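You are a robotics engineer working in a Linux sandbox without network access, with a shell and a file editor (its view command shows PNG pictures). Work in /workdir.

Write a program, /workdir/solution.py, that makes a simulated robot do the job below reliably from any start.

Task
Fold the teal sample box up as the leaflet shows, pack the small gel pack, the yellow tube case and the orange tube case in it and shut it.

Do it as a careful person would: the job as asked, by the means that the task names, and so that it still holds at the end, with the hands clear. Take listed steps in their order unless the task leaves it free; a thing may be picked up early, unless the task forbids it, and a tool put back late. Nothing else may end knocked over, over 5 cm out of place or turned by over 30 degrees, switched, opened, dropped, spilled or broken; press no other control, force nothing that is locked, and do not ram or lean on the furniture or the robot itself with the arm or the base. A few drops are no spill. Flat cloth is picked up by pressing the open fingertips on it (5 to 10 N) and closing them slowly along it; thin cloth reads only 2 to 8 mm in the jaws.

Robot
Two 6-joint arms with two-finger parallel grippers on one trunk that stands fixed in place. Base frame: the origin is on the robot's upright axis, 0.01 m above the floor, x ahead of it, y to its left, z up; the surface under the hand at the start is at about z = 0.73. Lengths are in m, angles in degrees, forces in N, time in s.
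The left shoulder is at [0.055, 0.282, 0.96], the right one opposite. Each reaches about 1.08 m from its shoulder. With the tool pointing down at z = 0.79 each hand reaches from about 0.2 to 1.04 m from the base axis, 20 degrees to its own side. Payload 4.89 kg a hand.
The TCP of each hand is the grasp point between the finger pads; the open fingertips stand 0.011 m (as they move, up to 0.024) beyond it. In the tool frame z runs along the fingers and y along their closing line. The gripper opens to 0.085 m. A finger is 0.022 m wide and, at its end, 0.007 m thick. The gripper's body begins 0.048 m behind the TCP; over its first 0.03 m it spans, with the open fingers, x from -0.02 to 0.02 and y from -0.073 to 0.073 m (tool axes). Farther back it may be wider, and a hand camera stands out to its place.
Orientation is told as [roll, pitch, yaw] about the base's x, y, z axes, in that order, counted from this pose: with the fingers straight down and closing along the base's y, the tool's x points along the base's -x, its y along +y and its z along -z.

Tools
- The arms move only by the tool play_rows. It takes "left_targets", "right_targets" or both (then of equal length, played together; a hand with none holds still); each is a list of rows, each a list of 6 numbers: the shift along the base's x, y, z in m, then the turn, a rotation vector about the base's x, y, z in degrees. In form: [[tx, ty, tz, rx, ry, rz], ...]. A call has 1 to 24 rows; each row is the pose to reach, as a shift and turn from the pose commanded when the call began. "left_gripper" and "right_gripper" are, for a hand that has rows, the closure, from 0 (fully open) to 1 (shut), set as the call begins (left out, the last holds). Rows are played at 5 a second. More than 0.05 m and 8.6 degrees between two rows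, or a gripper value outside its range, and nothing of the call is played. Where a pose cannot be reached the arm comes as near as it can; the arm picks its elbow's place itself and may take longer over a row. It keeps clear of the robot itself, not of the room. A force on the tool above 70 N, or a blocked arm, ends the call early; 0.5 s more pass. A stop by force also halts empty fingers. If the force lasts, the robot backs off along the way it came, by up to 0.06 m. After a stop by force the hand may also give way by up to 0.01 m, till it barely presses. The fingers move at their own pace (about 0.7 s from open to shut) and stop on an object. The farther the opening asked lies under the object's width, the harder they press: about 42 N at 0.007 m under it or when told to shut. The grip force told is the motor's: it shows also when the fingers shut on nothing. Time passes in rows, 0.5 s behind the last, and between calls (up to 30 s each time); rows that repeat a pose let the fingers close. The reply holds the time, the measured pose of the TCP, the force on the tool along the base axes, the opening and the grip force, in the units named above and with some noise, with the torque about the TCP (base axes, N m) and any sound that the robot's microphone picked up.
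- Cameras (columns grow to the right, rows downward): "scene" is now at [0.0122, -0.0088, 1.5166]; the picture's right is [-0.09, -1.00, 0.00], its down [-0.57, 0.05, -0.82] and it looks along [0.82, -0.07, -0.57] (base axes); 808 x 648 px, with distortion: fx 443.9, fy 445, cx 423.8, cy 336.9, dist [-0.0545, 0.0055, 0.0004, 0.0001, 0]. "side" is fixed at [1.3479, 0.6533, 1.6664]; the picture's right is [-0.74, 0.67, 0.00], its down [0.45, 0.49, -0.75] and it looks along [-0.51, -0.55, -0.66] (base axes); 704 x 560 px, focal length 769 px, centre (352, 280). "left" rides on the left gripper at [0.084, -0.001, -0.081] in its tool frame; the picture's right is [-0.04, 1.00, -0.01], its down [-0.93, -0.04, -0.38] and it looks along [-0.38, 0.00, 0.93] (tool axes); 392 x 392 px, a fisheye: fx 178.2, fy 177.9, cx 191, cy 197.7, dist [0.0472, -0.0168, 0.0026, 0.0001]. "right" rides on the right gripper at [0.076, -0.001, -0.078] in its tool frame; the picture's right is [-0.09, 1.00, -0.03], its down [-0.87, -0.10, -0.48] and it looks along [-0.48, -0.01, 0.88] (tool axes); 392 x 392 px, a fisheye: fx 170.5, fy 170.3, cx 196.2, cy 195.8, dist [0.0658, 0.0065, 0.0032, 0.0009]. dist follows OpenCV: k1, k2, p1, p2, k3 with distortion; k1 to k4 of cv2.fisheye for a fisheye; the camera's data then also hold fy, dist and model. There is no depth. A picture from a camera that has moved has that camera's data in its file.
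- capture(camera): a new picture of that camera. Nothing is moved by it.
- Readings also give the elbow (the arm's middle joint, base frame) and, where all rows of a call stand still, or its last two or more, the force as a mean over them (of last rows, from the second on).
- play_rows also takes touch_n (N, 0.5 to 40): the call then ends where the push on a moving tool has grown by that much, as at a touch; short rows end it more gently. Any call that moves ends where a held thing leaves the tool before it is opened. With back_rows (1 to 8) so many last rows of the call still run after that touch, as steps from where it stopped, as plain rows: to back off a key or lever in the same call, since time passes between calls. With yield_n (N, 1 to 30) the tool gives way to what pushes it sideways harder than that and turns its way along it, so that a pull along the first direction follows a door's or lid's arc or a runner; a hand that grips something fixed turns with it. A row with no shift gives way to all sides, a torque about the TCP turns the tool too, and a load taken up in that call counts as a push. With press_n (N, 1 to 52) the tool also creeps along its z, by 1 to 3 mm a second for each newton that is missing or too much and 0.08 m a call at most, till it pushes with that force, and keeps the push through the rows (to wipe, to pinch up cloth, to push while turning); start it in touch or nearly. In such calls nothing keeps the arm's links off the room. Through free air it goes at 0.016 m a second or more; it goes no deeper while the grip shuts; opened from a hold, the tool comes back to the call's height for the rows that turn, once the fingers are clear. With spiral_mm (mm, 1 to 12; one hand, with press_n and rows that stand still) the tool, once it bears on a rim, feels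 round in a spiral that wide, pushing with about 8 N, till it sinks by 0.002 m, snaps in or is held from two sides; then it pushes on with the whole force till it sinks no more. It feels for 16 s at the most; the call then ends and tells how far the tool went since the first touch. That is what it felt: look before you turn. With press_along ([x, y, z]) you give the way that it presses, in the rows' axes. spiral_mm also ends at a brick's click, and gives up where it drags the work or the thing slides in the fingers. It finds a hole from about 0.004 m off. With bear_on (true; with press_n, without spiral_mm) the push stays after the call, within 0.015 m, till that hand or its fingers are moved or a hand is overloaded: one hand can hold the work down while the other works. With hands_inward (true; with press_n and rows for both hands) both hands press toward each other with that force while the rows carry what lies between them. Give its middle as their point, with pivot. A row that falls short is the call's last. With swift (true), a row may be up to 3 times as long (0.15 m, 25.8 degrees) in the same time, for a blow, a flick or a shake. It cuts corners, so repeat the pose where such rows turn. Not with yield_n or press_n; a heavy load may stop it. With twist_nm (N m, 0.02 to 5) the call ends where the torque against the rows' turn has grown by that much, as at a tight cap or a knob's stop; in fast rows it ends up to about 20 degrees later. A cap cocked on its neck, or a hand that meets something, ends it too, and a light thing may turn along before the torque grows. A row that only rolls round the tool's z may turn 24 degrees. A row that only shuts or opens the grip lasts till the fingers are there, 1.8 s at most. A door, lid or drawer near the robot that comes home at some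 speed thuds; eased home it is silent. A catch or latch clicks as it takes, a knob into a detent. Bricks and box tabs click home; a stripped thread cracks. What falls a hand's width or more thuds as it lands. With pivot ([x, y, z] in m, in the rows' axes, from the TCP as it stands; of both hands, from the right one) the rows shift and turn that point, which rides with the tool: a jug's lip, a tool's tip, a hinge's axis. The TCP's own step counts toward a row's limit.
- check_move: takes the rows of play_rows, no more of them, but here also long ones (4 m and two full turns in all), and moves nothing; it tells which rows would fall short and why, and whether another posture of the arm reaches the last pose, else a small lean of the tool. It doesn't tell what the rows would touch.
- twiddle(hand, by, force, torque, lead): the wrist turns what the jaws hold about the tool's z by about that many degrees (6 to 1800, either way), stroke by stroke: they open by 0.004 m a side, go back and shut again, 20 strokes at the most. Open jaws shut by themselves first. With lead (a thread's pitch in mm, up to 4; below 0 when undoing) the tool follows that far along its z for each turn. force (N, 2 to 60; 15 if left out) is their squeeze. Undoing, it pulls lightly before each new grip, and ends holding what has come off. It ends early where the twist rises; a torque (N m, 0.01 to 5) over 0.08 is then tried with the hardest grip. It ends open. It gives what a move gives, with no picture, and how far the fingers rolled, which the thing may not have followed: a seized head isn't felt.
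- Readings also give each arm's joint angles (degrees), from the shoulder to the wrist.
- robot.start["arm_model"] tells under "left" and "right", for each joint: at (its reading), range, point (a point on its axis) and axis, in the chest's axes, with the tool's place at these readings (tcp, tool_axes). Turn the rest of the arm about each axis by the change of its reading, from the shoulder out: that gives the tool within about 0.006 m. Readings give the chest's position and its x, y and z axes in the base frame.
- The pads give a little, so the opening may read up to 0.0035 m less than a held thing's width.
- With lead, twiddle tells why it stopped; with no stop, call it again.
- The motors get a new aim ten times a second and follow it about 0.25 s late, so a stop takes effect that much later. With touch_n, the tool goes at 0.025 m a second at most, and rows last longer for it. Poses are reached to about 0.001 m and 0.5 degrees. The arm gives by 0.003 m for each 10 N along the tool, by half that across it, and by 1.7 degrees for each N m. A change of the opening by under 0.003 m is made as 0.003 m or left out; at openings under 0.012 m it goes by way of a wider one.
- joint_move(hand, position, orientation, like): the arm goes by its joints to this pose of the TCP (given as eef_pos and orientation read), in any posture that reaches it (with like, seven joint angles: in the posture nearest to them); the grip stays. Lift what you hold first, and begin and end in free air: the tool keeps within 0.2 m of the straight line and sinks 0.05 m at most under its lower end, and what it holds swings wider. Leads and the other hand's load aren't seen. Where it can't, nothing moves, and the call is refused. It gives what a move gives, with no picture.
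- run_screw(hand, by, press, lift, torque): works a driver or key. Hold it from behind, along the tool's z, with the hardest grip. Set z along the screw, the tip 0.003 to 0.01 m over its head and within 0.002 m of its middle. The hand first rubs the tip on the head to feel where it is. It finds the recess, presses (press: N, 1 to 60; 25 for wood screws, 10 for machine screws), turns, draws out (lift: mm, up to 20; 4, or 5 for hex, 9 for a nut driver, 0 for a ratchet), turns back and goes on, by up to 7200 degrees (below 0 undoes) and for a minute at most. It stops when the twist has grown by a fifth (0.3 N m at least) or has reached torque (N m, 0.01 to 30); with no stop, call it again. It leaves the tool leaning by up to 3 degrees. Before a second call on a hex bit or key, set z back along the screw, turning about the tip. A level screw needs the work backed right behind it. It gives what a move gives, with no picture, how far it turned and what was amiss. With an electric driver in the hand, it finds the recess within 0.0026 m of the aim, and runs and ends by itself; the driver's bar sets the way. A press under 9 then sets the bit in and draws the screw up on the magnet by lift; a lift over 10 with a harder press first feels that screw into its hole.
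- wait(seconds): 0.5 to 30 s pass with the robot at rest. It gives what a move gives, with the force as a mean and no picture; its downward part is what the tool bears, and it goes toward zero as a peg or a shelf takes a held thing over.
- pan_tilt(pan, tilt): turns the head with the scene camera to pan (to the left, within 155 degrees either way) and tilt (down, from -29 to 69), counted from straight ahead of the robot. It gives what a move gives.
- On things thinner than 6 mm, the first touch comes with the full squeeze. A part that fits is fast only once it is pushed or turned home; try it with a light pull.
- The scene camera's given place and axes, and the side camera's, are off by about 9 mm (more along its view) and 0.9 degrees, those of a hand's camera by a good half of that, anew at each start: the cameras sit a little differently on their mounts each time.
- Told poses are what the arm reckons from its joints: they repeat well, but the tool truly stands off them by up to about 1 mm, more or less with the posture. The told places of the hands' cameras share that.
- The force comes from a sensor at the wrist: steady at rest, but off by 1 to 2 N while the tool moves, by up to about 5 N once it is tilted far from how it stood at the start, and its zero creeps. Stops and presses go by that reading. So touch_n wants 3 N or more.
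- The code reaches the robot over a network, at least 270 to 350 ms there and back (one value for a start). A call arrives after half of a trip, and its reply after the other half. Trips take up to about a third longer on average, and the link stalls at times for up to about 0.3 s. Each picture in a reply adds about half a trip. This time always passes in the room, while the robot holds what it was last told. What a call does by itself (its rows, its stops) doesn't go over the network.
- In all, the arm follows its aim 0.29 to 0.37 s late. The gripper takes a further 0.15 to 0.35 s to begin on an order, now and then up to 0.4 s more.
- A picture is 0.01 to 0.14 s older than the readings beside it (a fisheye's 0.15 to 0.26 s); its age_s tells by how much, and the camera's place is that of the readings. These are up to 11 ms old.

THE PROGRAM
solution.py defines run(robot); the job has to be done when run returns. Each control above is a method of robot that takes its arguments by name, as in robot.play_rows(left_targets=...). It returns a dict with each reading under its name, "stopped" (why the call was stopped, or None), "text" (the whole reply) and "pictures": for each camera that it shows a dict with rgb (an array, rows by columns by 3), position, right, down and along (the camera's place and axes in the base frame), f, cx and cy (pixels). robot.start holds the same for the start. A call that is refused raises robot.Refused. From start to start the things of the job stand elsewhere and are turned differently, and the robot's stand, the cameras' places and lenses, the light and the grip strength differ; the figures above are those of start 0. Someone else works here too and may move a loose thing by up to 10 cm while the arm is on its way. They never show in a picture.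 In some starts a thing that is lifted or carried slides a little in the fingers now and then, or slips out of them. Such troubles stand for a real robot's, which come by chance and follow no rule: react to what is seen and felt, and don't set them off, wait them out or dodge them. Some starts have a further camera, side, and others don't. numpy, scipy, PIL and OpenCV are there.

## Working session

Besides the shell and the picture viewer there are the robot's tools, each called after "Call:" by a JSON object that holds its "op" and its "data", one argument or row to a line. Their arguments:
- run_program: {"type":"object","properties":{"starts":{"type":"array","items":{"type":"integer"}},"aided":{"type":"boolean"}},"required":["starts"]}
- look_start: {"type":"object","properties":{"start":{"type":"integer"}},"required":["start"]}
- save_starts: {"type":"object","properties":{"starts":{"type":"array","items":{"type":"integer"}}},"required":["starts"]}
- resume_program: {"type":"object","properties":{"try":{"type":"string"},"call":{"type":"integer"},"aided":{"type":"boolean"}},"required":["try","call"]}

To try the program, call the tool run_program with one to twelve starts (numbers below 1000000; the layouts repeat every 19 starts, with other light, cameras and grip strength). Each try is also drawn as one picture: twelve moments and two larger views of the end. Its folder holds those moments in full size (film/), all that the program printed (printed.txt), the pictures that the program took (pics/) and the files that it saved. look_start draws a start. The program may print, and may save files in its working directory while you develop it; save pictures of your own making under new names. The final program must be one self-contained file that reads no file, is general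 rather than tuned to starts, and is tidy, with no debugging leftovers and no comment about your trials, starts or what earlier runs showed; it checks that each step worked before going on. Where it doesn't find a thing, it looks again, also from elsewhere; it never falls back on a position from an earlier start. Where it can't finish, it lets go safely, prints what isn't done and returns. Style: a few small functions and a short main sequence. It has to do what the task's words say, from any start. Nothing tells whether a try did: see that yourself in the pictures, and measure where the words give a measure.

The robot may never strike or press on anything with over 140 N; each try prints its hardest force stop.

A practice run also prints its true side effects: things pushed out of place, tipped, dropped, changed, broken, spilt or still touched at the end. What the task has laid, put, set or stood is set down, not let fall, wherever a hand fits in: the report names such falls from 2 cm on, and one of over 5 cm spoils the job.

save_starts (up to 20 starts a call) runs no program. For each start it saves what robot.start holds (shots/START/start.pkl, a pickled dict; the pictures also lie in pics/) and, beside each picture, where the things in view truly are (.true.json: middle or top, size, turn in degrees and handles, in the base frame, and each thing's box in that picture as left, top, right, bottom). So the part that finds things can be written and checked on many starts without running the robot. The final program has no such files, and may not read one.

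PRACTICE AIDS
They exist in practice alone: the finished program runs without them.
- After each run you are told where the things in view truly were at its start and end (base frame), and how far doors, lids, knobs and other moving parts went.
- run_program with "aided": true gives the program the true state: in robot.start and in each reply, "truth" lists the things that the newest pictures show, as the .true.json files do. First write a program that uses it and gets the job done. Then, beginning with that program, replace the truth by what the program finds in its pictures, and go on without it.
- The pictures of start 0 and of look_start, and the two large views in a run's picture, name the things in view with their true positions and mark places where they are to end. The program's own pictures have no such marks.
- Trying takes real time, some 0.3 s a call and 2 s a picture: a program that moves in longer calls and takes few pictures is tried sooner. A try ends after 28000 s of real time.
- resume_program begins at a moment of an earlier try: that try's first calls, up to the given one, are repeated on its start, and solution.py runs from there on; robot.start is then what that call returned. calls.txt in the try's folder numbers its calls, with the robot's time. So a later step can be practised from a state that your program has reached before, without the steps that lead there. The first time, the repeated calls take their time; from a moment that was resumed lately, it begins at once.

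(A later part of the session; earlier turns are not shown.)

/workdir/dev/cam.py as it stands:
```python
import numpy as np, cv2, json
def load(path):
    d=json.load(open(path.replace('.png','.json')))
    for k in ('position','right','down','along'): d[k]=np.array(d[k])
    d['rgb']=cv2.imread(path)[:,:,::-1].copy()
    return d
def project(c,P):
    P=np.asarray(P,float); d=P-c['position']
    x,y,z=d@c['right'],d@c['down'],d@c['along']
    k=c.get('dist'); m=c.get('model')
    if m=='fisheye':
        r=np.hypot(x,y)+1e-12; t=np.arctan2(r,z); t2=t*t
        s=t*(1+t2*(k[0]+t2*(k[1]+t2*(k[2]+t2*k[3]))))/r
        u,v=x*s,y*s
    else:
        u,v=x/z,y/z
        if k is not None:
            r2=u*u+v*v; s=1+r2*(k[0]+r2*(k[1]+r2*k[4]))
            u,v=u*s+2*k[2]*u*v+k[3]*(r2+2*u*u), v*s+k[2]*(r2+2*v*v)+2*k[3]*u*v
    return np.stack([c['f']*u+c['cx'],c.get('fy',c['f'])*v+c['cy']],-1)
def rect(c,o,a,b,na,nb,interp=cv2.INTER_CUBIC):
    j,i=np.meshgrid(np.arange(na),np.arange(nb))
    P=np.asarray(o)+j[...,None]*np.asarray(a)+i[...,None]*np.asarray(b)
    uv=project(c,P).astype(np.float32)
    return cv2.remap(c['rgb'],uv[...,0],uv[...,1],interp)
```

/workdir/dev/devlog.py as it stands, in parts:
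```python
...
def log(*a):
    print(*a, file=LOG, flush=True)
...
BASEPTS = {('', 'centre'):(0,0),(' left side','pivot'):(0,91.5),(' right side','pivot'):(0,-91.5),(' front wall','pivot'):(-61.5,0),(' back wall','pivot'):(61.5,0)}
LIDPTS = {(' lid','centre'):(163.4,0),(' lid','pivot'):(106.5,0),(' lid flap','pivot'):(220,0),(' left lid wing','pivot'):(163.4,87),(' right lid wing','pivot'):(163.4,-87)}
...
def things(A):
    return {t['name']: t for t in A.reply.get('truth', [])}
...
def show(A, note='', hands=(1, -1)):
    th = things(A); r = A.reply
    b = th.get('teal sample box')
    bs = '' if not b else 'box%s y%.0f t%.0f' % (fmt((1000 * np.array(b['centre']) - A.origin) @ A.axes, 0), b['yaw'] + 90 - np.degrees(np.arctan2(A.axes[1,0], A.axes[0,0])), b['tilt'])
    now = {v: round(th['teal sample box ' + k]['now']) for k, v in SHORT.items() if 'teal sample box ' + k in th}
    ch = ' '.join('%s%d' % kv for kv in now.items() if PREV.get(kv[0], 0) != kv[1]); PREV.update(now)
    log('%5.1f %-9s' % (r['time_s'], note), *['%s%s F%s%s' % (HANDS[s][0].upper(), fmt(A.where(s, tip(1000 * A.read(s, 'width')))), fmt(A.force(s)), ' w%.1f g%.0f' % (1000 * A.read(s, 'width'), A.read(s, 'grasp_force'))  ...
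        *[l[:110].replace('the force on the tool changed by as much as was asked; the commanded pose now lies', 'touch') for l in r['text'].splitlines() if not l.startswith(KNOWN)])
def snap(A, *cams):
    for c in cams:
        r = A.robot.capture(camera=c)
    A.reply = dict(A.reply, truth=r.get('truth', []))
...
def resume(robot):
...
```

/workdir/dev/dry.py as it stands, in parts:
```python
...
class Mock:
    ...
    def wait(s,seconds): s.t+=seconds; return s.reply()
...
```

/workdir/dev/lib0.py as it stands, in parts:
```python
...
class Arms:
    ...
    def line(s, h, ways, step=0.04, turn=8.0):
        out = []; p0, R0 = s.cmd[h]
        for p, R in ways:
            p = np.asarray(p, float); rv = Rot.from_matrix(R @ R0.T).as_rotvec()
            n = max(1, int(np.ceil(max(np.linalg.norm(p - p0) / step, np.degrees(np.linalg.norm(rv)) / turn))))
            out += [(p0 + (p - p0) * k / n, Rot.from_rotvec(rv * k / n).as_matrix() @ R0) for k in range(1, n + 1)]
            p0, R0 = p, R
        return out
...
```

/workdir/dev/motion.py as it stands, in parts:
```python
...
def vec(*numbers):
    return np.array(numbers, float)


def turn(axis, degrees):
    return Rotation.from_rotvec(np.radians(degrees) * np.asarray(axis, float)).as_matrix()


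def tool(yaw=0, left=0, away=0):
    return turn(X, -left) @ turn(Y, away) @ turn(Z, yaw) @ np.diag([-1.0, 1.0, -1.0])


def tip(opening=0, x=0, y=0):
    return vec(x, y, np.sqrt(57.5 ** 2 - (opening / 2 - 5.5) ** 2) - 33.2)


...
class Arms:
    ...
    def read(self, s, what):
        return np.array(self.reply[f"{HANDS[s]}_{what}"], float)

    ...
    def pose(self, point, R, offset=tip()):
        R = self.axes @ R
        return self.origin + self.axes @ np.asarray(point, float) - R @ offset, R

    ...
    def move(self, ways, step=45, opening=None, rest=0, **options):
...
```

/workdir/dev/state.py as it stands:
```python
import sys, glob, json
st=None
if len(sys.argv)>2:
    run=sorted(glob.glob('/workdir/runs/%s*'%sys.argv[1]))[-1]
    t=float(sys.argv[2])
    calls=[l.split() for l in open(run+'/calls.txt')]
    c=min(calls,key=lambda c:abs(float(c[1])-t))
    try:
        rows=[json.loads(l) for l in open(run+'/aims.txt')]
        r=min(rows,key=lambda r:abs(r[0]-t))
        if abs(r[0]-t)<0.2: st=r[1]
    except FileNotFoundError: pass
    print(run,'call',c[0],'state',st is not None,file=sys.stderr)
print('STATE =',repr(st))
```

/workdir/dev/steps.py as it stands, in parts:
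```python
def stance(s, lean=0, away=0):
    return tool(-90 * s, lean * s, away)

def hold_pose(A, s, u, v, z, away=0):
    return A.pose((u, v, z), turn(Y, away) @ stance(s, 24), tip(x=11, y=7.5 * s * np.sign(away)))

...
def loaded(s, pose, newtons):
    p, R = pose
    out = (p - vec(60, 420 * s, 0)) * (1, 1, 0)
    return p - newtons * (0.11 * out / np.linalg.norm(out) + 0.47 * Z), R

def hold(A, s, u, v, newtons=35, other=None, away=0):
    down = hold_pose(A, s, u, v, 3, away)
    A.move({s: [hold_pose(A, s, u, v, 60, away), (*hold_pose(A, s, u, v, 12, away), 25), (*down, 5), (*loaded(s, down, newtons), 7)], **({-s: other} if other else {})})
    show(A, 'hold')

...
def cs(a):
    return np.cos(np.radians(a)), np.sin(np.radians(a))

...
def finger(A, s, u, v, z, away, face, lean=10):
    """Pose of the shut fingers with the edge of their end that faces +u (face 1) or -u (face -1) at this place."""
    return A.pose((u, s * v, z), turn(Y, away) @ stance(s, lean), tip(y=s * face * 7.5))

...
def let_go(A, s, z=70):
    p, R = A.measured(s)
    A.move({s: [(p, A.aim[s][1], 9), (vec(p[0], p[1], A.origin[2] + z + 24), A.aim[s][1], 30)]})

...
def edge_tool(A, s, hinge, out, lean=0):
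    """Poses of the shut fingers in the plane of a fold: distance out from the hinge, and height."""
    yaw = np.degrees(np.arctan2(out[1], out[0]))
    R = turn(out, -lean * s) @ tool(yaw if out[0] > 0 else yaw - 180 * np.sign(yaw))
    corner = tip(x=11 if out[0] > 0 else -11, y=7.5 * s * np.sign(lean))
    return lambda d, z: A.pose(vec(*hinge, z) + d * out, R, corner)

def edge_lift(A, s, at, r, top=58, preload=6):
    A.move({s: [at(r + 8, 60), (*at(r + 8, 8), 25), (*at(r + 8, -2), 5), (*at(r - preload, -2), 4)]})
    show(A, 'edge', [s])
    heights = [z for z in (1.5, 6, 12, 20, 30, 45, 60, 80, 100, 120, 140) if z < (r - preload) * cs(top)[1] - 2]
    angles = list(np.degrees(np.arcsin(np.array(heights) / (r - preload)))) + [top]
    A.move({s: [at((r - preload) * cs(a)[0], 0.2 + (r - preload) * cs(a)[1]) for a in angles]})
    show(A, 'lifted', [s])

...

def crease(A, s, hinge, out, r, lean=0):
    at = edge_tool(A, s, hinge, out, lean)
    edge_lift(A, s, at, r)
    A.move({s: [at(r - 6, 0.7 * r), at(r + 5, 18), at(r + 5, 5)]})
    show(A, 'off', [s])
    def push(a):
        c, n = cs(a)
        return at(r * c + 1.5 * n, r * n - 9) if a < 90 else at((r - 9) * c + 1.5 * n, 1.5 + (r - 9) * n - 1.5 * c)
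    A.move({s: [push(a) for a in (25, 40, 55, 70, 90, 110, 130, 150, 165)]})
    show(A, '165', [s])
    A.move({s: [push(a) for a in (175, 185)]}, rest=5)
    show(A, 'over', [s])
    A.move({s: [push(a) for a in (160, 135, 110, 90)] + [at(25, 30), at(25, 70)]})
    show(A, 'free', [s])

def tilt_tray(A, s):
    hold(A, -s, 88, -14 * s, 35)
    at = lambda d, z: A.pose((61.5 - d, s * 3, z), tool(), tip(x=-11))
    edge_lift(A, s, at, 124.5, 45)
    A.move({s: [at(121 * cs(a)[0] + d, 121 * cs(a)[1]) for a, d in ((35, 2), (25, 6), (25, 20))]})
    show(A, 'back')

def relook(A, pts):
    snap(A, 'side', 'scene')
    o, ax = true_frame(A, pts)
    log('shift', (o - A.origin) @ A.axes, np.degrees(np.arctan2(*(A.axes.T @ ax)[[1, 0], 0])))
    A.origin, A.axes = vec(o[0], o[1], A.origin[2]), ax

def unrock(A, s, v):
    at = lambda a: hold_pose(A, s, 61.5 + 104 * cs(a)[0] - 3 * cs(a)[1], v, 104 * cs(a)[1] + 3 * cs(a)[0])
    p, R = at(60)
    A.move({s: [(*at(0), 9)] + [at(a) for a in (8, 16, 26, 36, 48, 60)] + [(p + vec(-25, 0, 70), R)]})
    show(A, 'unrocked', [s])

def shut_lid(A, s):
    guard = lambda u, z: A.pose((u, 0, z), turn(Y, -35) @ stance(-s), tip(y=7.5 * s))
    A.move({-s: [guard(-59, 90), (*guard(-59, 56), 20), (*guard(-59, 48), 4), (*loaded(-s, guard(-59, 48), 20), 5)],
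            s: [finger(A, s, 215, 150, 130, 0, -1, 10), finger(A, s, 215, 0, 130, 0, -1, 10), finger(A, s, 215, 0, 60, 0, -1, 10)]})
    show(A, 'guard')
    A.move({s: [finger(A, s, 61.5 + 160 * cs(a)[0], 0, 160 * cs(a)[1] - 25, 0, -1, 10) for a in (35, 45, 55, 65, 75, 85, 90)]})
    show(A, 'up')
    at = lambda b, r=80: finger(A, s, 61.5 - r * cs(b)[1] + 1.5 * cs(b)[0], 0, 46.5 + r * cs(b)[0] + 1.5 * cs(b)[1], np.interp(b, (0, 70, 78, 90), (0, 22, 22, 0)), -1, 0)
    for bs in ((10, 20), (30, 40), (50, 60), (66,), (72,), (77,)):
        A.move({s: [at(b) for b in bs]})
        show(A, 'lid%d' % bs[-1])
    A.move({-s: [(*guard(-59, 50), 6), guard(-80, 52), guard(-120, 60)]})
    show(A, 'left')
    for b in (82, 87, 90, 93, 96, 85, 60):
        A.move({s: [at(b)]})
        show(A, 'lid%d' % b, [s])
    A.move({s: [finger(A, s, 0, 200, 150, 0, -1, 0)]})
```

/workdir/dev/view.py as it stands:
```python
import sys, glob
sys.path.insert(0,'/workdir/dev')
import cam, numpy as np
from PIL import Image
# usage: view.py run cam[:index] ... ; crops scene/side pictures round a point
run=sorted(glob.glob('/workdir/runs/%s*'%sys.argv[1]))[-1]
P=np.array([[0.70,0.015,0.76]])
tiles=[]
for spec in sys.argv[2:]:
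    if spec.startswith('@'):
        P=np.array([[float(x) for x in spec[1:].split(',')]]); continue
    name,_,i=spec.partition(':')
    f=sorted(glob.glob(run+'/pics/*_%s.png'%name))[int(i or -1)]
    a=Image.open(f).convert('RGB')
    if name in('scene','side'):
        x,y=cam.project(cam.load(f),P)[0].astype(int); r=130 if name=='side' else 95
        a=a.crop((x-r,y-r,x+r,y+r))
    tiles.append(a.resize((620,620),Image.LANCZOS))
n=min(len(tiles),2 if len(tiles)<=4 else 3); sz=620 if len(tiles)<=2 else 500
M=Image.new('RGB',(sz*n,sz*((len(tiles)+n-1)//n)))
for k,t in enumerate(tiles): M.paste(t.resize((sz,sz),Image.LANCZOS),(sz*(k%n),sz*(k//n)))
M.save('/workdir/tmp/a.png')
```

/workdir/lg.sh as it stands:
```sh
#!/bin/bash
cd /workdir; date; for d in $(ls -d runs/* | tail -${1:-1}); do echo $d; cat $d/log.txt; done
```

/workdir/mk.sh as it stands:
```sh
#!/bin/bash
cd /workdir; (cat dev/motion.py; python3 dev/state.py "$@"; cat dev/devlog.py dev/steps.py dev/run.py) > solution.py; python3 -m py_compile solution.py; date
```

Call:
{"op": "resume_program", "data": {
  "try": "034_start0",
  "call": 137,
  "aided": true
}}

```text
start 0: the program ran to its end; ended at 346 s after 26 calls; force stops 0; side effects: sb box hangs over the edge; picture: runs/035_start0/film.png
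truly, at the start (base frame, m): teal sample box middle [0.756, 0.013, 0.732], turned -100.0 degrees; small gel pack middle [0.74, 0.238, 0.739]; teal sample box inside top [0.757, 0.012, 0.733], turned -100.0 degrees; yellow tube case middle [0.891, -0.203, 0.741], turned -7.0 degrees; orange tube case middle [0.666, -0.204, 0.741], turned -158.0 degrees; teal sample box left front ear middle [0.691, 0.14, 0.732], turned to -0.0 degrees (shut 90.0, open 0.0); teal sample box left side middle [0.776, 0.125, 0.732], turned to 0.0 degrees (shut 90.0, open 0.0); teal sample box wall top middle [0.647, 0.032, 0.732], turned to -0.0 degrees (shut 90.0, open 0.0); teal sample box inner wall middle [0.622, 0.037, 0.732], turned to 0.0 degrees (shut 90.0, open 0.0); teal sample box front wall middle [0.673, 0.028, 0.732], turned to -0.0 degrees (shut 90.0, open 0.0); teal sample box left back ear middle [0.858, 0.11, 0.732], turned to 0.0 degrees (shut 90.0, open 0.0); teal sample box back wall middle [0.838, -0.003, 0.732], turned to -0.0 degrees (shut 90.0, open 0.0); teal sample box right front ear middle [0.65, -0.084, 0.732], turned to -0.0 degrees (shut 90.0, open 0.0); teal sample box left lid wing middle [0.937, 0.085, 0.732], turned to 0.0 degrees (shut 90.0, open 0.0); teal sample box right side middle [0.735, -0.1, 0.732], turned to 0.0 degrees (shut 90.0, open 0.0); teal lab t-shirt middle [0.96, 0.484, 0.776], its own corners (two of the hem, then the upper outer ends) [[1.002, 0.582, 0.732], [0.984, 0.551, 0.732], [0.921, 0.582, 0.761], [0.934, 0.58, 0.734]], the middle of its top edge [0.938, 0.426, 0.809], 12% lying open
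truly, at the end (base frame, m): teal sample box middle [0.584, -0.022, 0.732], turned -106.0 degrees; small gel pack middle [0.74, 0.238, 0.739]; teal sample box inside top [0.585, -0.023, 0.733], turned -106.0 degrees; yellow tube case middle [0.891, -0.203, 0.741], turned -7.0 degrees; orange tube case middle [0.666, -0.204, 0.741], turned -158.0 degrees; teal sample box wall top middle [0.528, -0.006, 0.777], turned to 94.9 degrees (shut 90.0, open 0.0); teal sample box front wall middle [0.524, -0.005, 0.754], turned to 89.4 degrees (shut 90.0, open 0.0); teal sample box inner wall middle [0.531, -0.007, 0.754], turned to 84.2 degrees (shut 90.0, open 0.0); teal sample box right lid wing middle [0.616, -0.121, 0.82], turned to 94.9 degrees (shut 90.0, open 0.0); teal sample box right side middle [0.558, -0.11, 0.754], turned to 90.3 degrees (shut 90.0, open 0.0); teal sample box left side middle [0.609, 0.066, 0.754], turned to 89.8 degrees (shut 90.0, open 0.0); teal sample box lid middle [0.656, -0.043, 0.822], turned to 53.1 degrees (shut 90.0, open 0.0); teal sample box lid flap middle [0.64, -0.039, 0.894], turned to -8.8 degrees (shut 90.0, open 0.0); teal sample box left lid wing middle [0.664, 0.044, 0.82], turned to 94.0 degrees (shut 90.0, open 0.0); teal sample box right back ear middle [0.622, -0.102, 0.754], turned to 88.8 degrees (shut 90.0, open 0.0); teal sample box left back ear middle [0.659, 0.025, 0.754], turned to 88.4 degrees (shut 90.0, open 0.0)
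truly, parts that move: teal sample box left front ear turns from 90 (shut) to 0 (open) degrees: -0 at the start, -0 to -0 on the way, -0 at the end; teal sample box left side turns from 90 (shut) to 0 (open) degrees: 0 at the start, 0 to 89.8 on the way, 89.8 at the end; teal sample box wall top turns from 90 (shut) to 0 (open) degrees: -0 at the start, -0 to 94.9 on the way, 94.9 at the end; teal sample box inner wall turns from 90 (shut) to 0 (open) degrees: 0 at the start, 0 to 99.2 on the way, 84.2 at the end; teal sample box front wall turns from 90 (shut) to 0 (open) degrees: -0 at the start, -0 to 90.5 on the way, 89.4 at the end; teal sample box left back ear turns from 90 (shut) to 0 (open) degrees: 0 at the start, 0 to 94.8 on the way, 88.4 at the end; teal sample box back wall turns from 90 (shut) to 0 (open) degrees: -0 at the start, -0 to 90.8 on the way, 83 at the end; teal sample box right front ear turns from 90 (shut) to 0 (open) degrees: -0 at the start, -0 to -0 on the way, -0 at the end
```

```bash
cd /workdir && ./lg.sh; python3 dev/view.py 035 @0.63,0,0.76 side scene
```

```text
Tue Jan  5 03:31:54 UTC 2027
runs/035_start0
306.8 unrocked  L(86.7 21.3 165.5) F(0.1 -0.5 0.2) box(-0 2 2) y0 t0 LS90 RS90 LBE91 RBE89 WT82 IW97 BW34 LID3 LW94 RW95 FL93
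shift [-0.33499527  2.26205813  0.        ] -0.044935278289240266
311.5 guard     L(-52.0 -0.8 50.0) F(1.6 -2.6 14.3) R(220.7 -0.8 57.1) F(-0.6 0.3 1.0) box(-0 -0 2) y0 t1 FW89 WT83 IW96
314.9 up        L(-53.3 -0.6 49.7) F(0.2 -1.8 13.6) R(66.6 -0.9 132.7) F(1.0 0.5 0.4) box(-1 -0 4) y0 t2 FW90 WT87 IW92 BW84 LID10 FL94
316.5 lid20     L(-53.1 -0.6 49.7) F(0.3 -2.9 14.0) R(41.4 -0.9 119.7) F(1.5 -0.8 1.4) box(-1 -0 2) y0 t1 RBE90 BW91 LID19
318.0 lid40     L(-53.1 -0.6 49.7) F(0.5 -1.8 13.9) R(17.0 -1.1 105.0) F(2.2 -0.1 1.6) box(-1 -0 2) y0 t1 LID38
319.5 lid60     L(-53.3 -0.6 49.3) F(-0.3 -1.7 13.0) R(-0.5 -0.8 85.4) F(6.5 -0.9 7.3) box(-1 -0 2) y0 t1 FW89 WT88 IW91 LID58 FL95
320.7 lid66     L(-52.7 -0.4 48.4) F(-0.1 -2.2 11.0) R(-0.2 -0.5 83.6) F(12.4 -1.2 15.7) box(-1 -0 2) y0 t0 LBE93 RBE93 WT94 IW85
321.9 lid72     L(-53.1 -0.4 48.0) F(-1.1 -2.3 9.7) R(-1.1 -0.6 83.3) F(14.8 -2.0 31.5) box(-2 -0 2) y0 t0 LBE95 RBE94 WT95 IW84
323.2 lid77     L(-53.6 -0.4 47.7) F(-0.5 -2.1 8.4) R(-1.5 -0.6 83.2) F(17.2 -3.1 45.9) box(-2 -0 2) y0 t0 FL94
325.2 left      L(-112.7 -0.3 64.0) F(0.5 -0.2 0.6) R(-11.7 -1.0 60.6) F(1.2 -2.3 1.2) box(-4 -0 2) y0 t0 LBE92 RBE90 LID80 FL47
326.5 lid82     R(-12.3 -0.3 55.8) F(1.6 -0.9 1.5) box(-5 1 2) y0 t0 LID83
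327.9 lid87     R(-12.5 -0.8 51.9) F(0.6 -0.4 6.9) box(-5 -0 2) y0 t0 BW90 LID86 FL28
329.2 lid90     R(-12.3 -0.7 50.5) F(1.6 -0.4 10.0) box(-5 -0 2) y0 t0 LID87 FL15
330.5 lid93     R(-11.8 -0.8 48.5) F(-0.4 -1.3 15.8) box(-5 -0 2) y0 t0 LID90 FL-4
331.7 lid96     R(-10.5 -0.9 46.4) F(1.9 -1.7 18.3) box(-5 -0 2) y0 t0 RBE89 BW88 LID93 FL-38
333.1 lid85     R(-12.7 -0.8 51.4) F(-0.1 -1.2 0.3) box(-7 -0 2) y0 t0 LBE89 BW87 LID90 FL-10
334.6 lid60     R(-1.8 -0.7 82.2) F(0.8 -0.9 -0.5) box(-10 -0 2) y0 t0 BW83 LID67 FL-9
336.7           L(-112.7 -0.9 63.9) F(1.0 -0.9 -0.2) R(5.4 -201.5 147.4) F(0.2 0.9 -0.1) box(-46 -22 2) y-16 t0 LBE88 LID53
345.3           L(-112.7 -0.8 63.9) F(0.7 -0.7 -0.2) R(5.4 -201.0 147.3) F(0.1 0.9 -0.1) box(-46 -22 2) y-16 t0 
```

View /workdir/tmp/a.png

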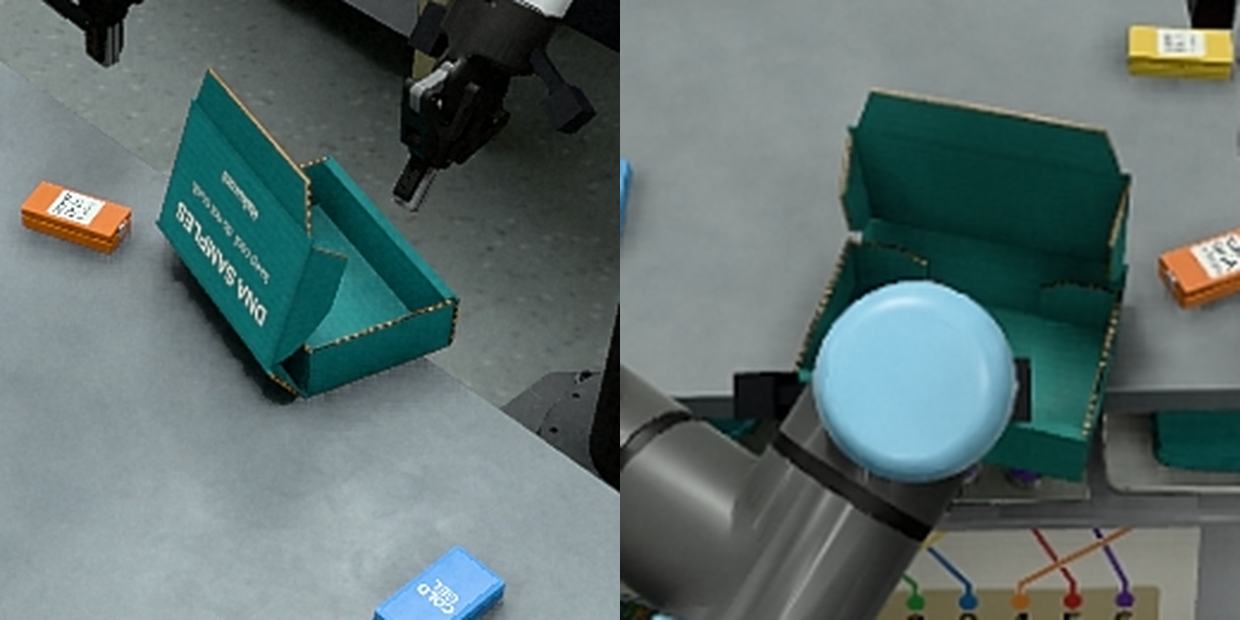

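```bash
cd /workdir
cat > dev/run.py <<'E'

def run(robot):
    A = resume(robot)
    s = -1
    nose = lambda u, z: A.pose((u, 0, z), turn(Y, -40) @ stance(-s), tip(y=-7.5 * s))
    at = lambda b, r=80: finger(A, s, 61.5 - r * cs(b)[1] + 1.5 * cs(b)[0], 0, 46.5 + r * cs(b)[0] + 1.5 * cs(b)[1], np.interp(b, (0, 70, 78, 90), (0, 22, 22, 0)), -1, 0)
    A.move({s: [at(48), at(56)]})
    show(A, 'lid56')
    A.move({-s: [(*nose(-50, 60), 8), nose(-68, 76)]})
    A.move({s: [at(62)]})
    show(A, 'lid62')
    A.move({-s: [(*nose(-42, 76), 8)]})
    show(A, 'in')
    for b, u, z in ((68, -44, 65), (73, -46, 60), (78, -49, 60), (81, -51, 60)):
        A.move({s: [at(b)], -s: [nose(u, z)]})
        show(A, 'lid%d' % b)
    A.move({-s: [nose(-100, 65)]})
    for b in (86, 90, 93, 97, 91, 87, 80):
        A.move({s: [at(b)]})
        show(A, 'lid%d' % b, [s])
    snap(A, 'left', 'side', 'scene')
    A.reply = A.robot.wait(seconds=4)
    snap(A, 'side')
    show(A)
E
./mk.sh 035 318.0; LIMIT=15 python3 dev/dry.py
```

```text
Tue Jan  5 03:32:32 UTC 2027
call 8 t10 rows 1: clear 13 at row 0 spheres (5, 5) reach 536 765 ['run', '<module>']
calls 16 time 23/workdir/runs/035_start0 call 145 state True
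```

Call:
{"op": "resume_program", "data": {
  "try": "035_start0",
  "call": 145,
  "aided": true
}}

```text
start 0: the program ran to its end; ended at 348 s after 21 calls; force stops 0; side effects: sb box lid is still touched; picture: runs/036_start0/film.png
truly, at the start (base frame, m): teal sample box middle [0.756, 0.013, 0.732], turned -100.0 degrees; small gel pack middle [0.74, 0.238, 0.739]; teal sample box inside top [0.757, 0.012, 0.733], turned -100.0 degrees; yellow tube case middle [0.891, -0.203, 0.741], turned -7.0 degrees; orange tube case middle [0.666, -0.204, 0.741], turned -158.0 degrees; teal sample box left front ear middle [0.691, 0.14, 0.732], turned to -0.0 degrees (shut 90.0, open 0.0); teal sample box left side middle [0.776, 0.125, 0.732], turned to 0.0 degrees (shut 90.0, open 0.0); teal sample box wall top middle [0.647, 0.032, 0.732], turned to -0.0 degrees (shut 90.0, open 0.0); teal sample box inner wall middle [0.622, 0.037, 0.732], turned to 0.0 degrees (shut 90.0, open 0.0); teal sample box front wall middle [0.673, 0.028, 0.732], turned to -0.0 degrees (shut 90.0, open 0.0); teal sample box left back ear middle [0.858, 0.11, 0.732], turned to 0.0 degrees (shut 90.0, open 0.0); teal sample box back wall middle [0.838, -0.003, 0.732], turned to -0.0 degrees (shut 90.0, open 0.0); teal sample box right front ear middle [0.65, -0.084, 0.732], turned to -0.0 degrees (shut 90.0, open 0.0); teal sample box left lid wing middle [0.937, 0.085, 0.732], turned to 0.0 degrees (shut 90.0, open 0.0); teal sample box right side middle [0.735, -0.1, 0.732], turned to 0.0 degrees (shut 90.0, open 0.0); teal lab t-shirt middle [0.96, 0.484, 0.776], its own corners (two of the hem, then the upper outer ends) [[1.002, 0.582, 0.732], [0.984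, 0.551, 0.732], [0.921, 0.582, 0.761], [0.934, 0.58, 0.734]], the middle of its top edge [0.938, 0.426, 0.809], 12% lying open
truly, at the end (base frame, m): small gel pack middle [0.74, 0.238, 0.739]; yellow tube case middle [0.891, -0.203, 0.741], turned -7.0 degrees; orange tube case middle [0.666, -0.204, 0.741], turned -158.0 degrees; teal sample box lid middle [0.63, 0.0, 0.784], turned to 85.9 degrees (shut 90.0, open 0.0); teal sample box wall top middle [0.563, 0.0, 0.777], turned to 87.0 degrees (shut 90.0, open 0.0); teal sample box lid flap middle [0.573, 0.0, 0.773], turned to 92.7 degrees (shut 90.0, open 0.0); teal sample box front wall middle [0.56, 0.0, 0.754], turned to 89.3 degrees (shut 90.0, open 0.0); teal sample box inner wall middle [0.567, 0.0, 0.755], turned to 92.0 degrees (shut 90.0, open 0.0); teal sample box back wall middle [0.685, 0.0, 0.754], turned to 86.5 degrees (shut 90.0, open 0.0); teal sample box right lid wing middle [0.625, -0.085, 0.768], turned to 95.1 degrees (shut 90.0, open 0.0); teal sample box left lid wing middle [0.625, 0.086, 0.768], turned to 94.2 degrees (shut 90.0, open 0.0); teal sample box right back ear middle [0.68, -0.066, 0.754], turned to 89.3 degrees (shut 90.0, open 0.0); teal sample box right side middle [0.622, -0.091, 0.754], turned to 90.3 degrees (shut 90.0, open 0.0); teal sample box left side middle [0.622, 0.092, 0.754], turned to 89.8 degrees (shut 90.0, open 0.0); slim extract tube middle [0.742, 0.044, 0.432], turned -90.0 degrees; slim extract tube middle [0.742, 0.104, 0.432], turned -90.0 degrees
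truly, parts that move: teal sample box left front ear turns from 90 (shut) to 0 (open) degrees: -0 at the start, -0 to -0 on the way, -0 at the end; teal sample box left side turns from 90 (shut) to 0 (open) degrees: 0 at the start, 0 to 89.8 on the way, 89.8 at the end; teal sample box wall top turns from 90 (shut) to 0 (open) degrees: -0 at the start, -0 to 87 on the way, 87 at the end; teal sample box inner wall turns from 90 (shut) to 0 (open) degrees: 0 at the start, 0 to 97.4 on the way, 92 at the end; teal sample box front wall turns from 90 (shut) to 0 (open) degrees: -0 at the start, -0 to 90.5 on the way, 89.3 at the end; teal sample box left back ear turns from 90 (shut) to 0 (open) degrees: 0 at the start, 0 to 91.4 on the way, 89.3 at the end; teal sample box back wall turns from 90 (shut) to 0 (open) degrees: -0 at the start, -0 to 90.6 on the way, 86.5 at the end; teal sample box right front ear turns from 90 (shut) to 0 (open) degrees: -0 at the start, -0 to -0 on the way, -0 at the end
```

```bash
cd /workdir && ./lg.sh; python3 dev/view.py 036 @0.63,0,0.76 side left
```

```text
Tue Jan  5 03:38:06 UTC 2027
runs/036_start0
319.5 lid56     L(-53.1 -0.5 49.4) F(0.1 -1.7 14.0) R(1.4 -0.8 88.6) F(2.3 -0.9 2.3) box(-1 -0 2) y0 t1 RS90 LBE91 RBE90 FW90 WT87 IW92 BW91 LID55 LW94 RW95 FL94
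322.6 lid62     L(-72.6 -0.2 70.3) F(1.0 -1.0 -0.5) R(-3.4 -0.9 81.0) F(1.0 -1.5 1.7) box(-6 -0 2) y0 t0 FW89 LID60
324.5 in        L(-47.0 -0.8 69.8) F(-1.9 -1.8 -0.5) R(-2.5 -0.6 81.4) F(2.5 -1.4 2.8) box(-6 -0 2) y0 t0 BW90 FL123
325.8 lid68     L(-49.3 -0.7 59.2) F(-1.6 -1.2 -1.9) R(-6.7 -0.7 74.3) F(1.6 -1.7 4.3) box(-6 -0 2) y0 t0 LID66 FL126
327.0 lid73     L(-51.1 -0.9 54.0) F(-1.0 -0.3 -2.3) R(-8.6 -0.8 68.8) F(1.7 -1.7 6.3) box(-6 -0 2) y0 t0 LID72 FL129
328.3 lid78     L(-54.9 -0.8 52.6) F(-3.1 -1.5 -5.2) R(-9.2 -1.0 64.2) F(3.6 -1.6 11.2) box(-6 -0 2) y0 t0 LID76 FL127
329.7 lid81     L(-57.8 -0.5 52.6) F(-4.8 -0.8 -4.9) R(-9.5 -0.8 61.2) F(5.6 -1.2 10.8) box(-6 -0 2) y0 t0 BW89 LID79 FL119
332.7 lid86     R(-12.7 -1.0 51.1) F(0.3 0.0 2.4) box(-7 -0 2) y0 t0 BW90 LID87 FL94
333.9 lid90     R(-12.9 -0.9 46.0) F(-0.1 0.4 2.1) box(-7 -0 2) y0 t0 LID91
335.2 lid93     R(-13.0 -1.0 43.4) F(-0.5 -0.0 5.2) box(-7 -0 2) y0 t0 LID93
336.4 lid97     R(-11.4 -0.9 43.2) F(-0.8 -1.7 17.3) box(-7 -0 2) y0 t0 BW88 LID95 FL92
337.6 lid91     R(-12.8 -0.8 43.9) F(0.9 0.5 1.6) box(-7 -0 2) y0 t0 BW90 LID93 FL93
338.8 lid87     R(-13.2 -0.6 49.5) F(-0.2 -0.5 0.9) box(-7 -0 2) y0 t0 BW89 LID90
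340.3 lid80     R(-12.1 -1.1 57.3) F(0.6 -1.7 1.4) box(-8 -0 2) y0 t0 LBE90 RBE89 BW87 LID86
347.0           L(-104.3 -0.1 59.4) F(0.8 -1.3 -0.1) R(-11.9 -1.1 57.0) F(0.2 -1.5 1.2) box(-8 -0 2) y0 t0 LBE89 BW86
```

View /workdir/tmp/a.png

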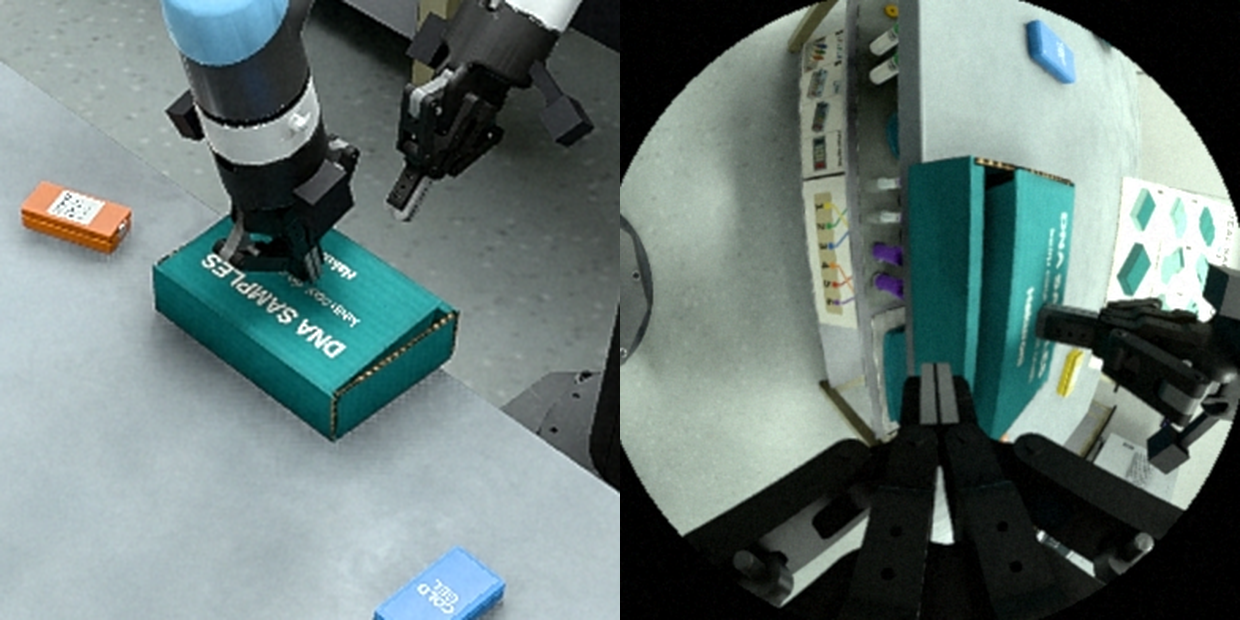

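```bash
cd /workdir
python3 - <<'E'
s=open('dev/steps.py').read()
a=s.index('def crease'); b=s.index('def tilt_tray')
s=s[:a]+'''def crease(A, s, hinge, out, r, lean=0, end=185):
    at = edge_tool(A, s, hinge, out, lean)
    edge_lift(A, s, at, r)
    def push(a):
        c, n = cs(a)
        return at(r * c + 1.5 * n, r * n - 9) if a < 90 else at((r - 9) * c + 1.5 * n, 1.5 + (r - 9) * n - 1.5 * c)
    A.move({s: [at(r - 6, 0.7 * r), at(r + 5, 18), at(r + 5, 5)] + [push(a) for a in np.linspace(25, end, 10)]}, rest=2)
    show(A, 'over', [s])
    A.move({s: [push(a) for a in np.linspace(end, 0.5 * end, 5)[1:]] + [at(35, 30), at(35, 70)]})
    show(A, 'free', [s])

'''+s[b:]
a=s.index('def shut_lid')
s=s[:a]+'''def lid_point(b, r, flap=0, down=0):
    """Point on the outer face: the lid leans b from upright; r along the lid, then down along the flap."""
    d = lambda t: vec(-cs(t)[1], 0, cs(t)[0])
    return vec(61.5, 0, 46.5) + r * d(b) + down * d(b + flap) + 1.5 * d(b + flap - 90)

def shut_lid(A, s):
    guard = lambda u, z: A.pose((u, 0, z), tool(away=-38), tip(x=11))
    A.move({-s: [guard(-59, 90), (*guard(-59, 56), 20), (*guard(-59, 48), 4), (*loaded(-s, guard(-59, 48), 22), 5)],
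            s: [finger(A, s, 215, 150, 130, 0, -1, 10), finger(A, s, 215, 0, 130, 0, -1, 10), finger(A, s, 215, 0, 60, 0, -1, 10)]})
    show(A, 'guard')
    at = lambda b: finger(A, s, *lid_point(b, 80), np.interp(b, (0, 50, 78, 90), (0, 22, 22, 0)), -1, 0)
    A.move({s: [finger(A, s, 61.5 + 160 * cs(a)[0], 0, 160 * cs(a)[1] - 30, 0, -1, 10) for a in (35, 45, 55, 65, 75, 85, 90)] + [at(b) for b in (10, 20, 30, 40, 50)]})
    show(A, 'lid50')
    A.move({-s: [(*guard(-59, 52), 5), guard(-105, 75)]})
    show(A, 'left')
    nose = lambda b, f, r: A.pose(lid_point(b, 113.5, f, r), tool(away=-15), tip(x=-11))
    A.move({s: [at(56), at(63)], -s: [A.pose((-90, 0, 115), tool(away=-15), tip(x=-11)), nose(63, 35, 28)]})
    show(A, 'lid63')
    for fs in ((50, 65, 80), (90, 100, 108)):
        A.move({-s: [nose(63, f, 28) for f in fs]})
        show(A, 'in')
    for b, r in ((69, 27), (75, 21)):
        A.move({s: [at(b)], -s: [nose(b, 108, r)]})
        show(A, 'lid%d' % b)
    A.move({-s: [guard(-110, 60)]})
    show(A, 'left')
    for bs in ((82, 90, 94), (88,), (80,)):
        A.move({s: [at(b) for b in bs]}, rest=2)
        show(A, 'lid%d' % bs[-1], [s])
'''
open('dev/steps.py','w').write(s)
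E
cat > dev/run.py <<'E'

def run(robot):
    A = resume(robot)
    A.move({1: [A.pose((265, 130, 70), tool(0, 18))]})
    crease(A, 1, (220, 32), X, 36, 20, 112)
    A.move({1: [A.pose((240, 110, 70), tool(0, 18)), hold_pose(A, 1, 165, 90, 70)]})
    hold(A, 1, 165, 32)
    let_go(A, -1)
    relook(A, LIDPTS)
    crease(A, -1, (180, -87), -Y, 35)
    A.move({-1: [finger(A, -1, 200, 190, 130, 0, -1, 10)]})
    unrock(A, 1, 32)
    relook(A, BASEPTS)
    shut_lid(A, -1)
    for k in range(3):
        A.reply = A.robot.wait(seconds=4)
        snap(A, 'side')
        b = things(A)
        log([(n[16:], t['now']) for n, t in b.items() if 'now' in t])
    snap(A, 'left', 'side', 'scene')
    show(A)
E
./mk.sh 034 258.7; LIMIT=12 python3 dev/dry.py
```

```text
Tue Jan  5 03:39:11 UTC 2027
calls 26 time 74/workdir/runs/034_start0 call 119 state True
```

Call:
{"op": "resume_program", "data": {
  "try": "034_start0",
  "call": 119,
  "aided": true
}}

```text
start 0: the program ran to its end; ended at 347 s after 39 calls; force stops 0; side effects: sb box on the floor; picture: runs/037_start0/film.png
truly, at the start (base frame, m): teal sample box middle [0.756, 0.013, 0.732], turned -100.0 degrees; small gel pack middle [0.74, 0.238, 0.739]; teal sample box inside top [0.757, 0.012, 0.733], turned -100.0 degrees; yellow tube case middle [0.891, -0.203, 0.741], turned -7.0 degrees; orange tube case middle [0.666, -0.204, 0.741], turned -158.0 degrees; teal sample box left front ear middle [0.691, 0.14, 0.732], turned to -0.0 degrees (shut 90.0, open 0.0); teal sample box left side middle [0.776, 0.125, 0.732], turned to 0.0 degrees (shut 90.0, open 0.0); teal sample box wall top middle [0.647, 0.032, 0.732], turned to -0.0 degrees (shut 90.0, open 0.0); teal sample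 box inner wall middle [0.622, 0.037, 0.732], turned to 0.0 degrees (shut 90.0, open 0.0); teal sample box front wall middle [0.673, 0.028, 0.732], turned to -0.0 degrees (shut 90.0, open 0.0); teal sample box left back ear middle [0.858, 0.11, 0.732], turned to 0.0 degrees (shut 90.0, open 0.0); teal sample box back wall middle [0.838, -0.003, 0.732], turned to -0.0 degrees (shut 90.0, open 0.0); teal sample box right front ear middle [0.65, -0.084, 0.732], turned to -0.0 degrees (shut 90.0, open 0.0); teal sample box left lid wing middle [0.937, 0.085, 0.732], turned to 0.0 degrees (shut 90.0, open 0.0); teal sample box right side middle [0.735, -0.1, 0.732], turned to 0.0 degrees (shut 90.0, open 0.0); teal lab t-shirt middle [0.96, 0.484, 0.776], its own corners (two of the hem, then the upper outer ends) [[1.002, 0.582, 0.732], [0.984, 0.551, 0.732], [0.921, 0.582, 0.761], [0.934, 0.58, 0.734]], the middle of its top edge [0.938, 0.426, 0.809], 12% lying open
truly, at the end (base frame, m): teal sample box middle [0.535, -0.107, -0.008], turned -115.0 degrees; small gel pack middle [0.74, 0.238, 0.739]; teal sample box inside top [0.536, -0.108, -0.007], turned -115.0 degrees; yellow tube case middle [0.891, -0.203, 0.741], turned -7.0 degrees; orange tube case middle [0.666, -0.204, 0.741], turned -158.0 degrees; gel tank middle [0.793, 0.212, 0.577], turned -90.0 degrees; slim extract tube middle [0.742, 0.044, 0.432], turned -90.0 degrees; gel tank kit board middle [0.847, 0.212, 0.561], turned -90.0 degrees; slim extract tube middle [0.742, 0.104, 0.432], turned -90.0 degrees; purple bucket insert middle [0.746, -0.025, 0.419], turned -90.0 degrees; purple bucket insert middle [0.746, -0.086, 0.419], turned -90.0 degrees; rotor bucket middle [0.821, 0.002, 0.413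], turned -90.0 degrees
truly, parts that move: teal sample box left front ear turns from 90 (shut) to 0 (open) degrees: -0 at the start, -0 to -0 on the way, -0 at the end; teal sample box left side turns from 90 (shut) to 0 (open) degrees: 0 at the start, 0 to 89.8 on the way, 89.8 at the end; teal sample box wall top turns from 90 (shut) to 0 (open) degrees: -0 at the start, -0 to 81.6 on the way, 81.6 at the end; teal sample box inner wall turns from 90 (shut) to 0 (open) degrees: 0 at the start, 0 to 99.2 on the way, 97.4 at the end; teal sample box front wall turns from 90 (shut) to 0 (open) degrees: -0 at the start, -0 to 90.5 on the way, 89.4 at the end; teal sample box left back ear turns from 90 (shut) to 0 (open) degrees: 0 at the start, 0 to 91.4 on the way, 91.3 at the end; teal sample box back wall turns from 90 (shut) to 0 (open) degrees: -0 at the start, -0 to 90.6 on the way, 37.7 at the end; teal sample box right front ear turns from 90 (shut) to 0 (open) degrees: -0 at the start, -0 to -0 on the way, -0 at the end
```

```bash
cd /workdir && ./lg.sh; python3 dev/view.py 037 @0.63,0,0.76 side left
```

```text
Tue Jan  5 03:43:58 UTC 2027
runs/037_start0
265.5 edge      L(267.3 24.8 1.8) F(17.7 -2.6 0.1) box(13 -2 40) y0 t38 LS90 RS90 LBE91 RBE89 WT82 IW97 BW35 LID3 LW94 FL1
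267.5 lifted    L(250.8 25.1 31.9) F(9.1 0.4 6.4) box(13 -3 40) y0 t38 FL57
271.5 over      L(224.6 25.0 31.2) F(4.2 -1.1 2.4) box(13 -3 40) y0 t38 FL104
273.8 free      L(267.0 24.4 72.1) F(0.1 -0.8 0.3) box(13 -3 40) y0 t38 FL53
280.3 hold      L(165.7 21.1 6.9) F(2.0 -5.1 29.2) R(151.2 2.9 6.4) F(-3.1 -0.4 30.7) box(13 -3 40) y0 t38 
shift [-0.78435443 -2.89411198  0.        ] 0.38193465692878303
288.1 edge      R(179.0 -135.3 -0.2) F(-3.5 -16.1 10.4) box(14 0 40) y0 t38 
290.1 lifted    R(178.8 -117.8 24.2) F(0.4 -6.8 3.9) box(14 2 40) y0 t38 RW58
294.1 over      R(178.5 -73.2 5.5) F(-3.9 -4.1 13.4) box(14 2 40) y0 t38 RW172
296.4 free      R(177.8 -134.3 67.5) F(0.0 0.6 0.0) box(14 2 40) y0 t38 RW92
300.9 unrocked  L(86.8 21.1 165.5) F(0.7 -0.2 -0.5) box(-0 2 2) y0 t0 BW36
shift [-0.58499525  2.26208657  0.        ] -0.04504125157953232
308.0 guard     L(-51.5 1.5 44.4) F(0.8 -1.6 -1.2) R(220.4 -0.8 57.6) F(0.2 0.3 0.9) box(-25 4 6) y-1 t4 FW89 BW30 FL54
311.6 lid50     L(-51.5 1.0 44.2) F(0.8 -1.5 -0.6) R(6.0 -0.6 93.7) F(0.9 -1.2 -0.2) box(-100 10 -30) y-2 t39 BW38 LID6 FL53
313.7 left      L(-95.9 -0.0 81.5) F(1.0 -1.0 -0.1) R(6.0 -0.5 93.7) F(0.4 -1.0 -0.1) box(-59 -64 -668) y-4 t40  heard: thud
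315.5 lid63     L(-77.4 0.0 92.5) F(0.0 -0.5 0.3) R(-4.0 -0.5 78.2) F(0.7 -1.3 -0.6) box(-95 -107 -738) y-25 t0 
317.1 in        L(-67.9 -0.2 73.4) F(-0.7 -0.1 0.6) R(-4.5 -0.4 78.2) F(0.5 -1.1 -0.2) box(-95 -107 -738) y-25 t0 
318.8 in        L(-55.0 -0.1 67.7) F(-0.9 -0.0 0.3) R(-4.5 -0.3 78.3) F(0.6 -1.2 0.0) box(-95 -107 -738) y-25 t0 
320.0 lid69     L(-57.2 -0.2 57.4) F(-0.3 -0.4 0.3) R(-7.5 -0.4 71.3) F(0.7 -1.4 -0.5) box(-95 -107 -738) y-25 t0 
321.2 lid75     L(-58.2 -0.0 52.3) F(0.1 -0.2 0.4) R(-10.5 -0.3 62.9) F(0.6 -1.3 -0.3) box(-95 -107 -738) y-25 t0 
323.0 left      L(-100.0 0.1 66.7) F(0.6 -1.1 -0.2) R(-10.6 -0.4 63.0) F(0.6 -1.4 -0.1) box(-95 -107 -738) y-25 t0 
325.2 lid94     R(-12.8 -1.1 39.7) F(0.3 -0.2 0.4) box(-95 -107 -738) y-25 t0 
326.9 lid88     R(-12.8 -0.9 47.5) F(0.9 -0.7 -0.8) box(-95 -107 -738) y-25 t0 
328.8 lid80     R(-11.7 -0.9 56.5) F(0.2 -1.1 -0.1) box(-95 -107 -738) y-25 t0 
[]
[]
[]
344.5           L(-100.7 0.1 66.8) F(1.0 -0.7 0.1) R(-11.8 -0.9 56.4) F(0.2 -1.2 -0.1) box(-95 -107 -738) y-25 t0 
```

View /workdir/tmp/a.png

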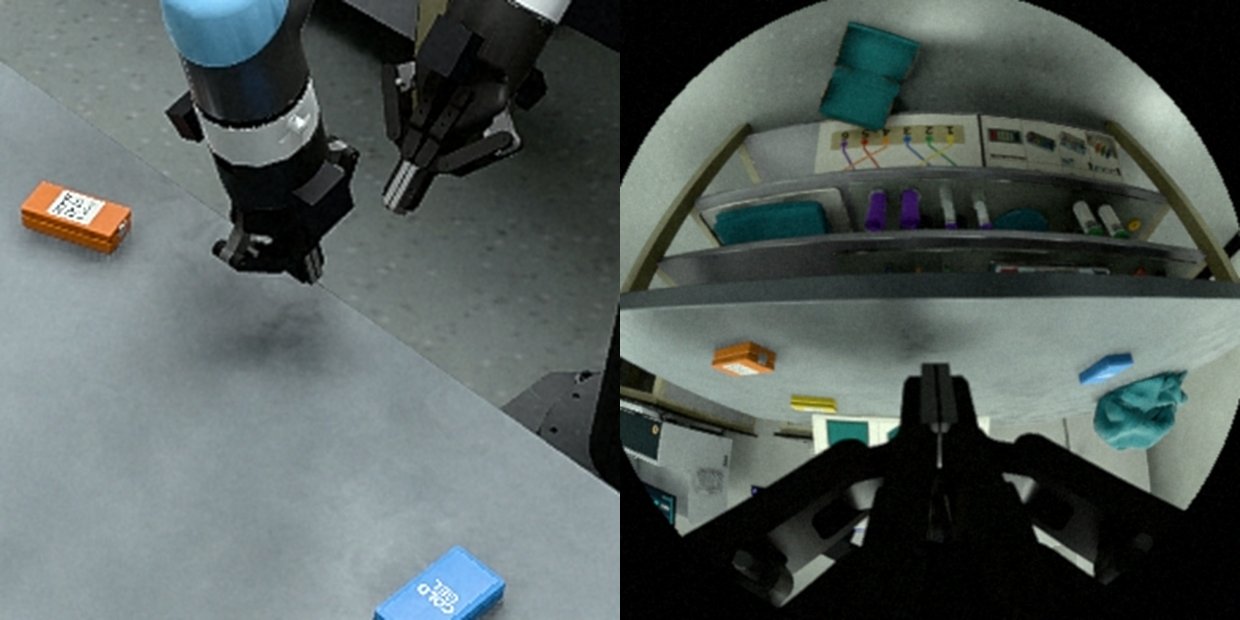

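```bash
cd /workdir && python3 - <<'E'
import sys; sys.path.insert(0,'dev')
import cam, numpy as np, json, cv2, glob
from PIL import Image, ImageDraw
tb=json.load(open('dev/truebox.json'))
print(type(tb), str(tb)[:300])
tiles=[]
for k in range(19):
    c=cam.load('shots/%d/pics/000_scene.png'%k)
    t=[v for v in json.load(open('shots/%d/pics/000_scene.true.json'%k)).values() if isinstance(v,list)][0]
    z=[x for x in t if 'foot_top_z' in x and ('case' in x['name'] or x['name']=='teal sample box')][0]['foot_top_z'][0]
    r=cam.rect(c,np.array([1.15,0.6,z]),np.array([0,-1,0])/330,np.array([-1,0,0])/330,380,265)
    im=Image.fromarray(r); d=ImageDraw.Draw(im); d.text((2,2),str(k),fill='red')
    for x in (.5,.6,.7,.8): d.line([(0,(1.15-x)*330),(8,(1.15-x)*330)],fill='red'); d.point((.6*330,(1.15-x)*330),fill='red')
    for s in (1,-1):
        d.arc([(0.6-.42*s-.926)*330,(1.15-.06-.926)*330,(0.6-.42*s+.926)*330,(1.15-.06+.926)*330],0,360,fill='yellow')
    tiles.append(im)
M=Image.new('RGB',(380*4,265*5))
for k,t in enumerate(tiles): M.paste(t,(380*(k%4),265*(k//4)))
M.save('tmp/a.png')
E
```

```text
<class 'dict'> {'0': [0.7555049324679451, 0.012643127538672277, 0.7319861105726038, -10.4103771928286], '1': [0.7012979937888545, 0.08392716102409123, 0.7329871053264778, -30.439418023261258], '2': [0.7089850605695996, 0.043792427694706995, 0.7389861105726045, 37.106173103208285], '3': [0.6098268893935196, 0.04570
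```

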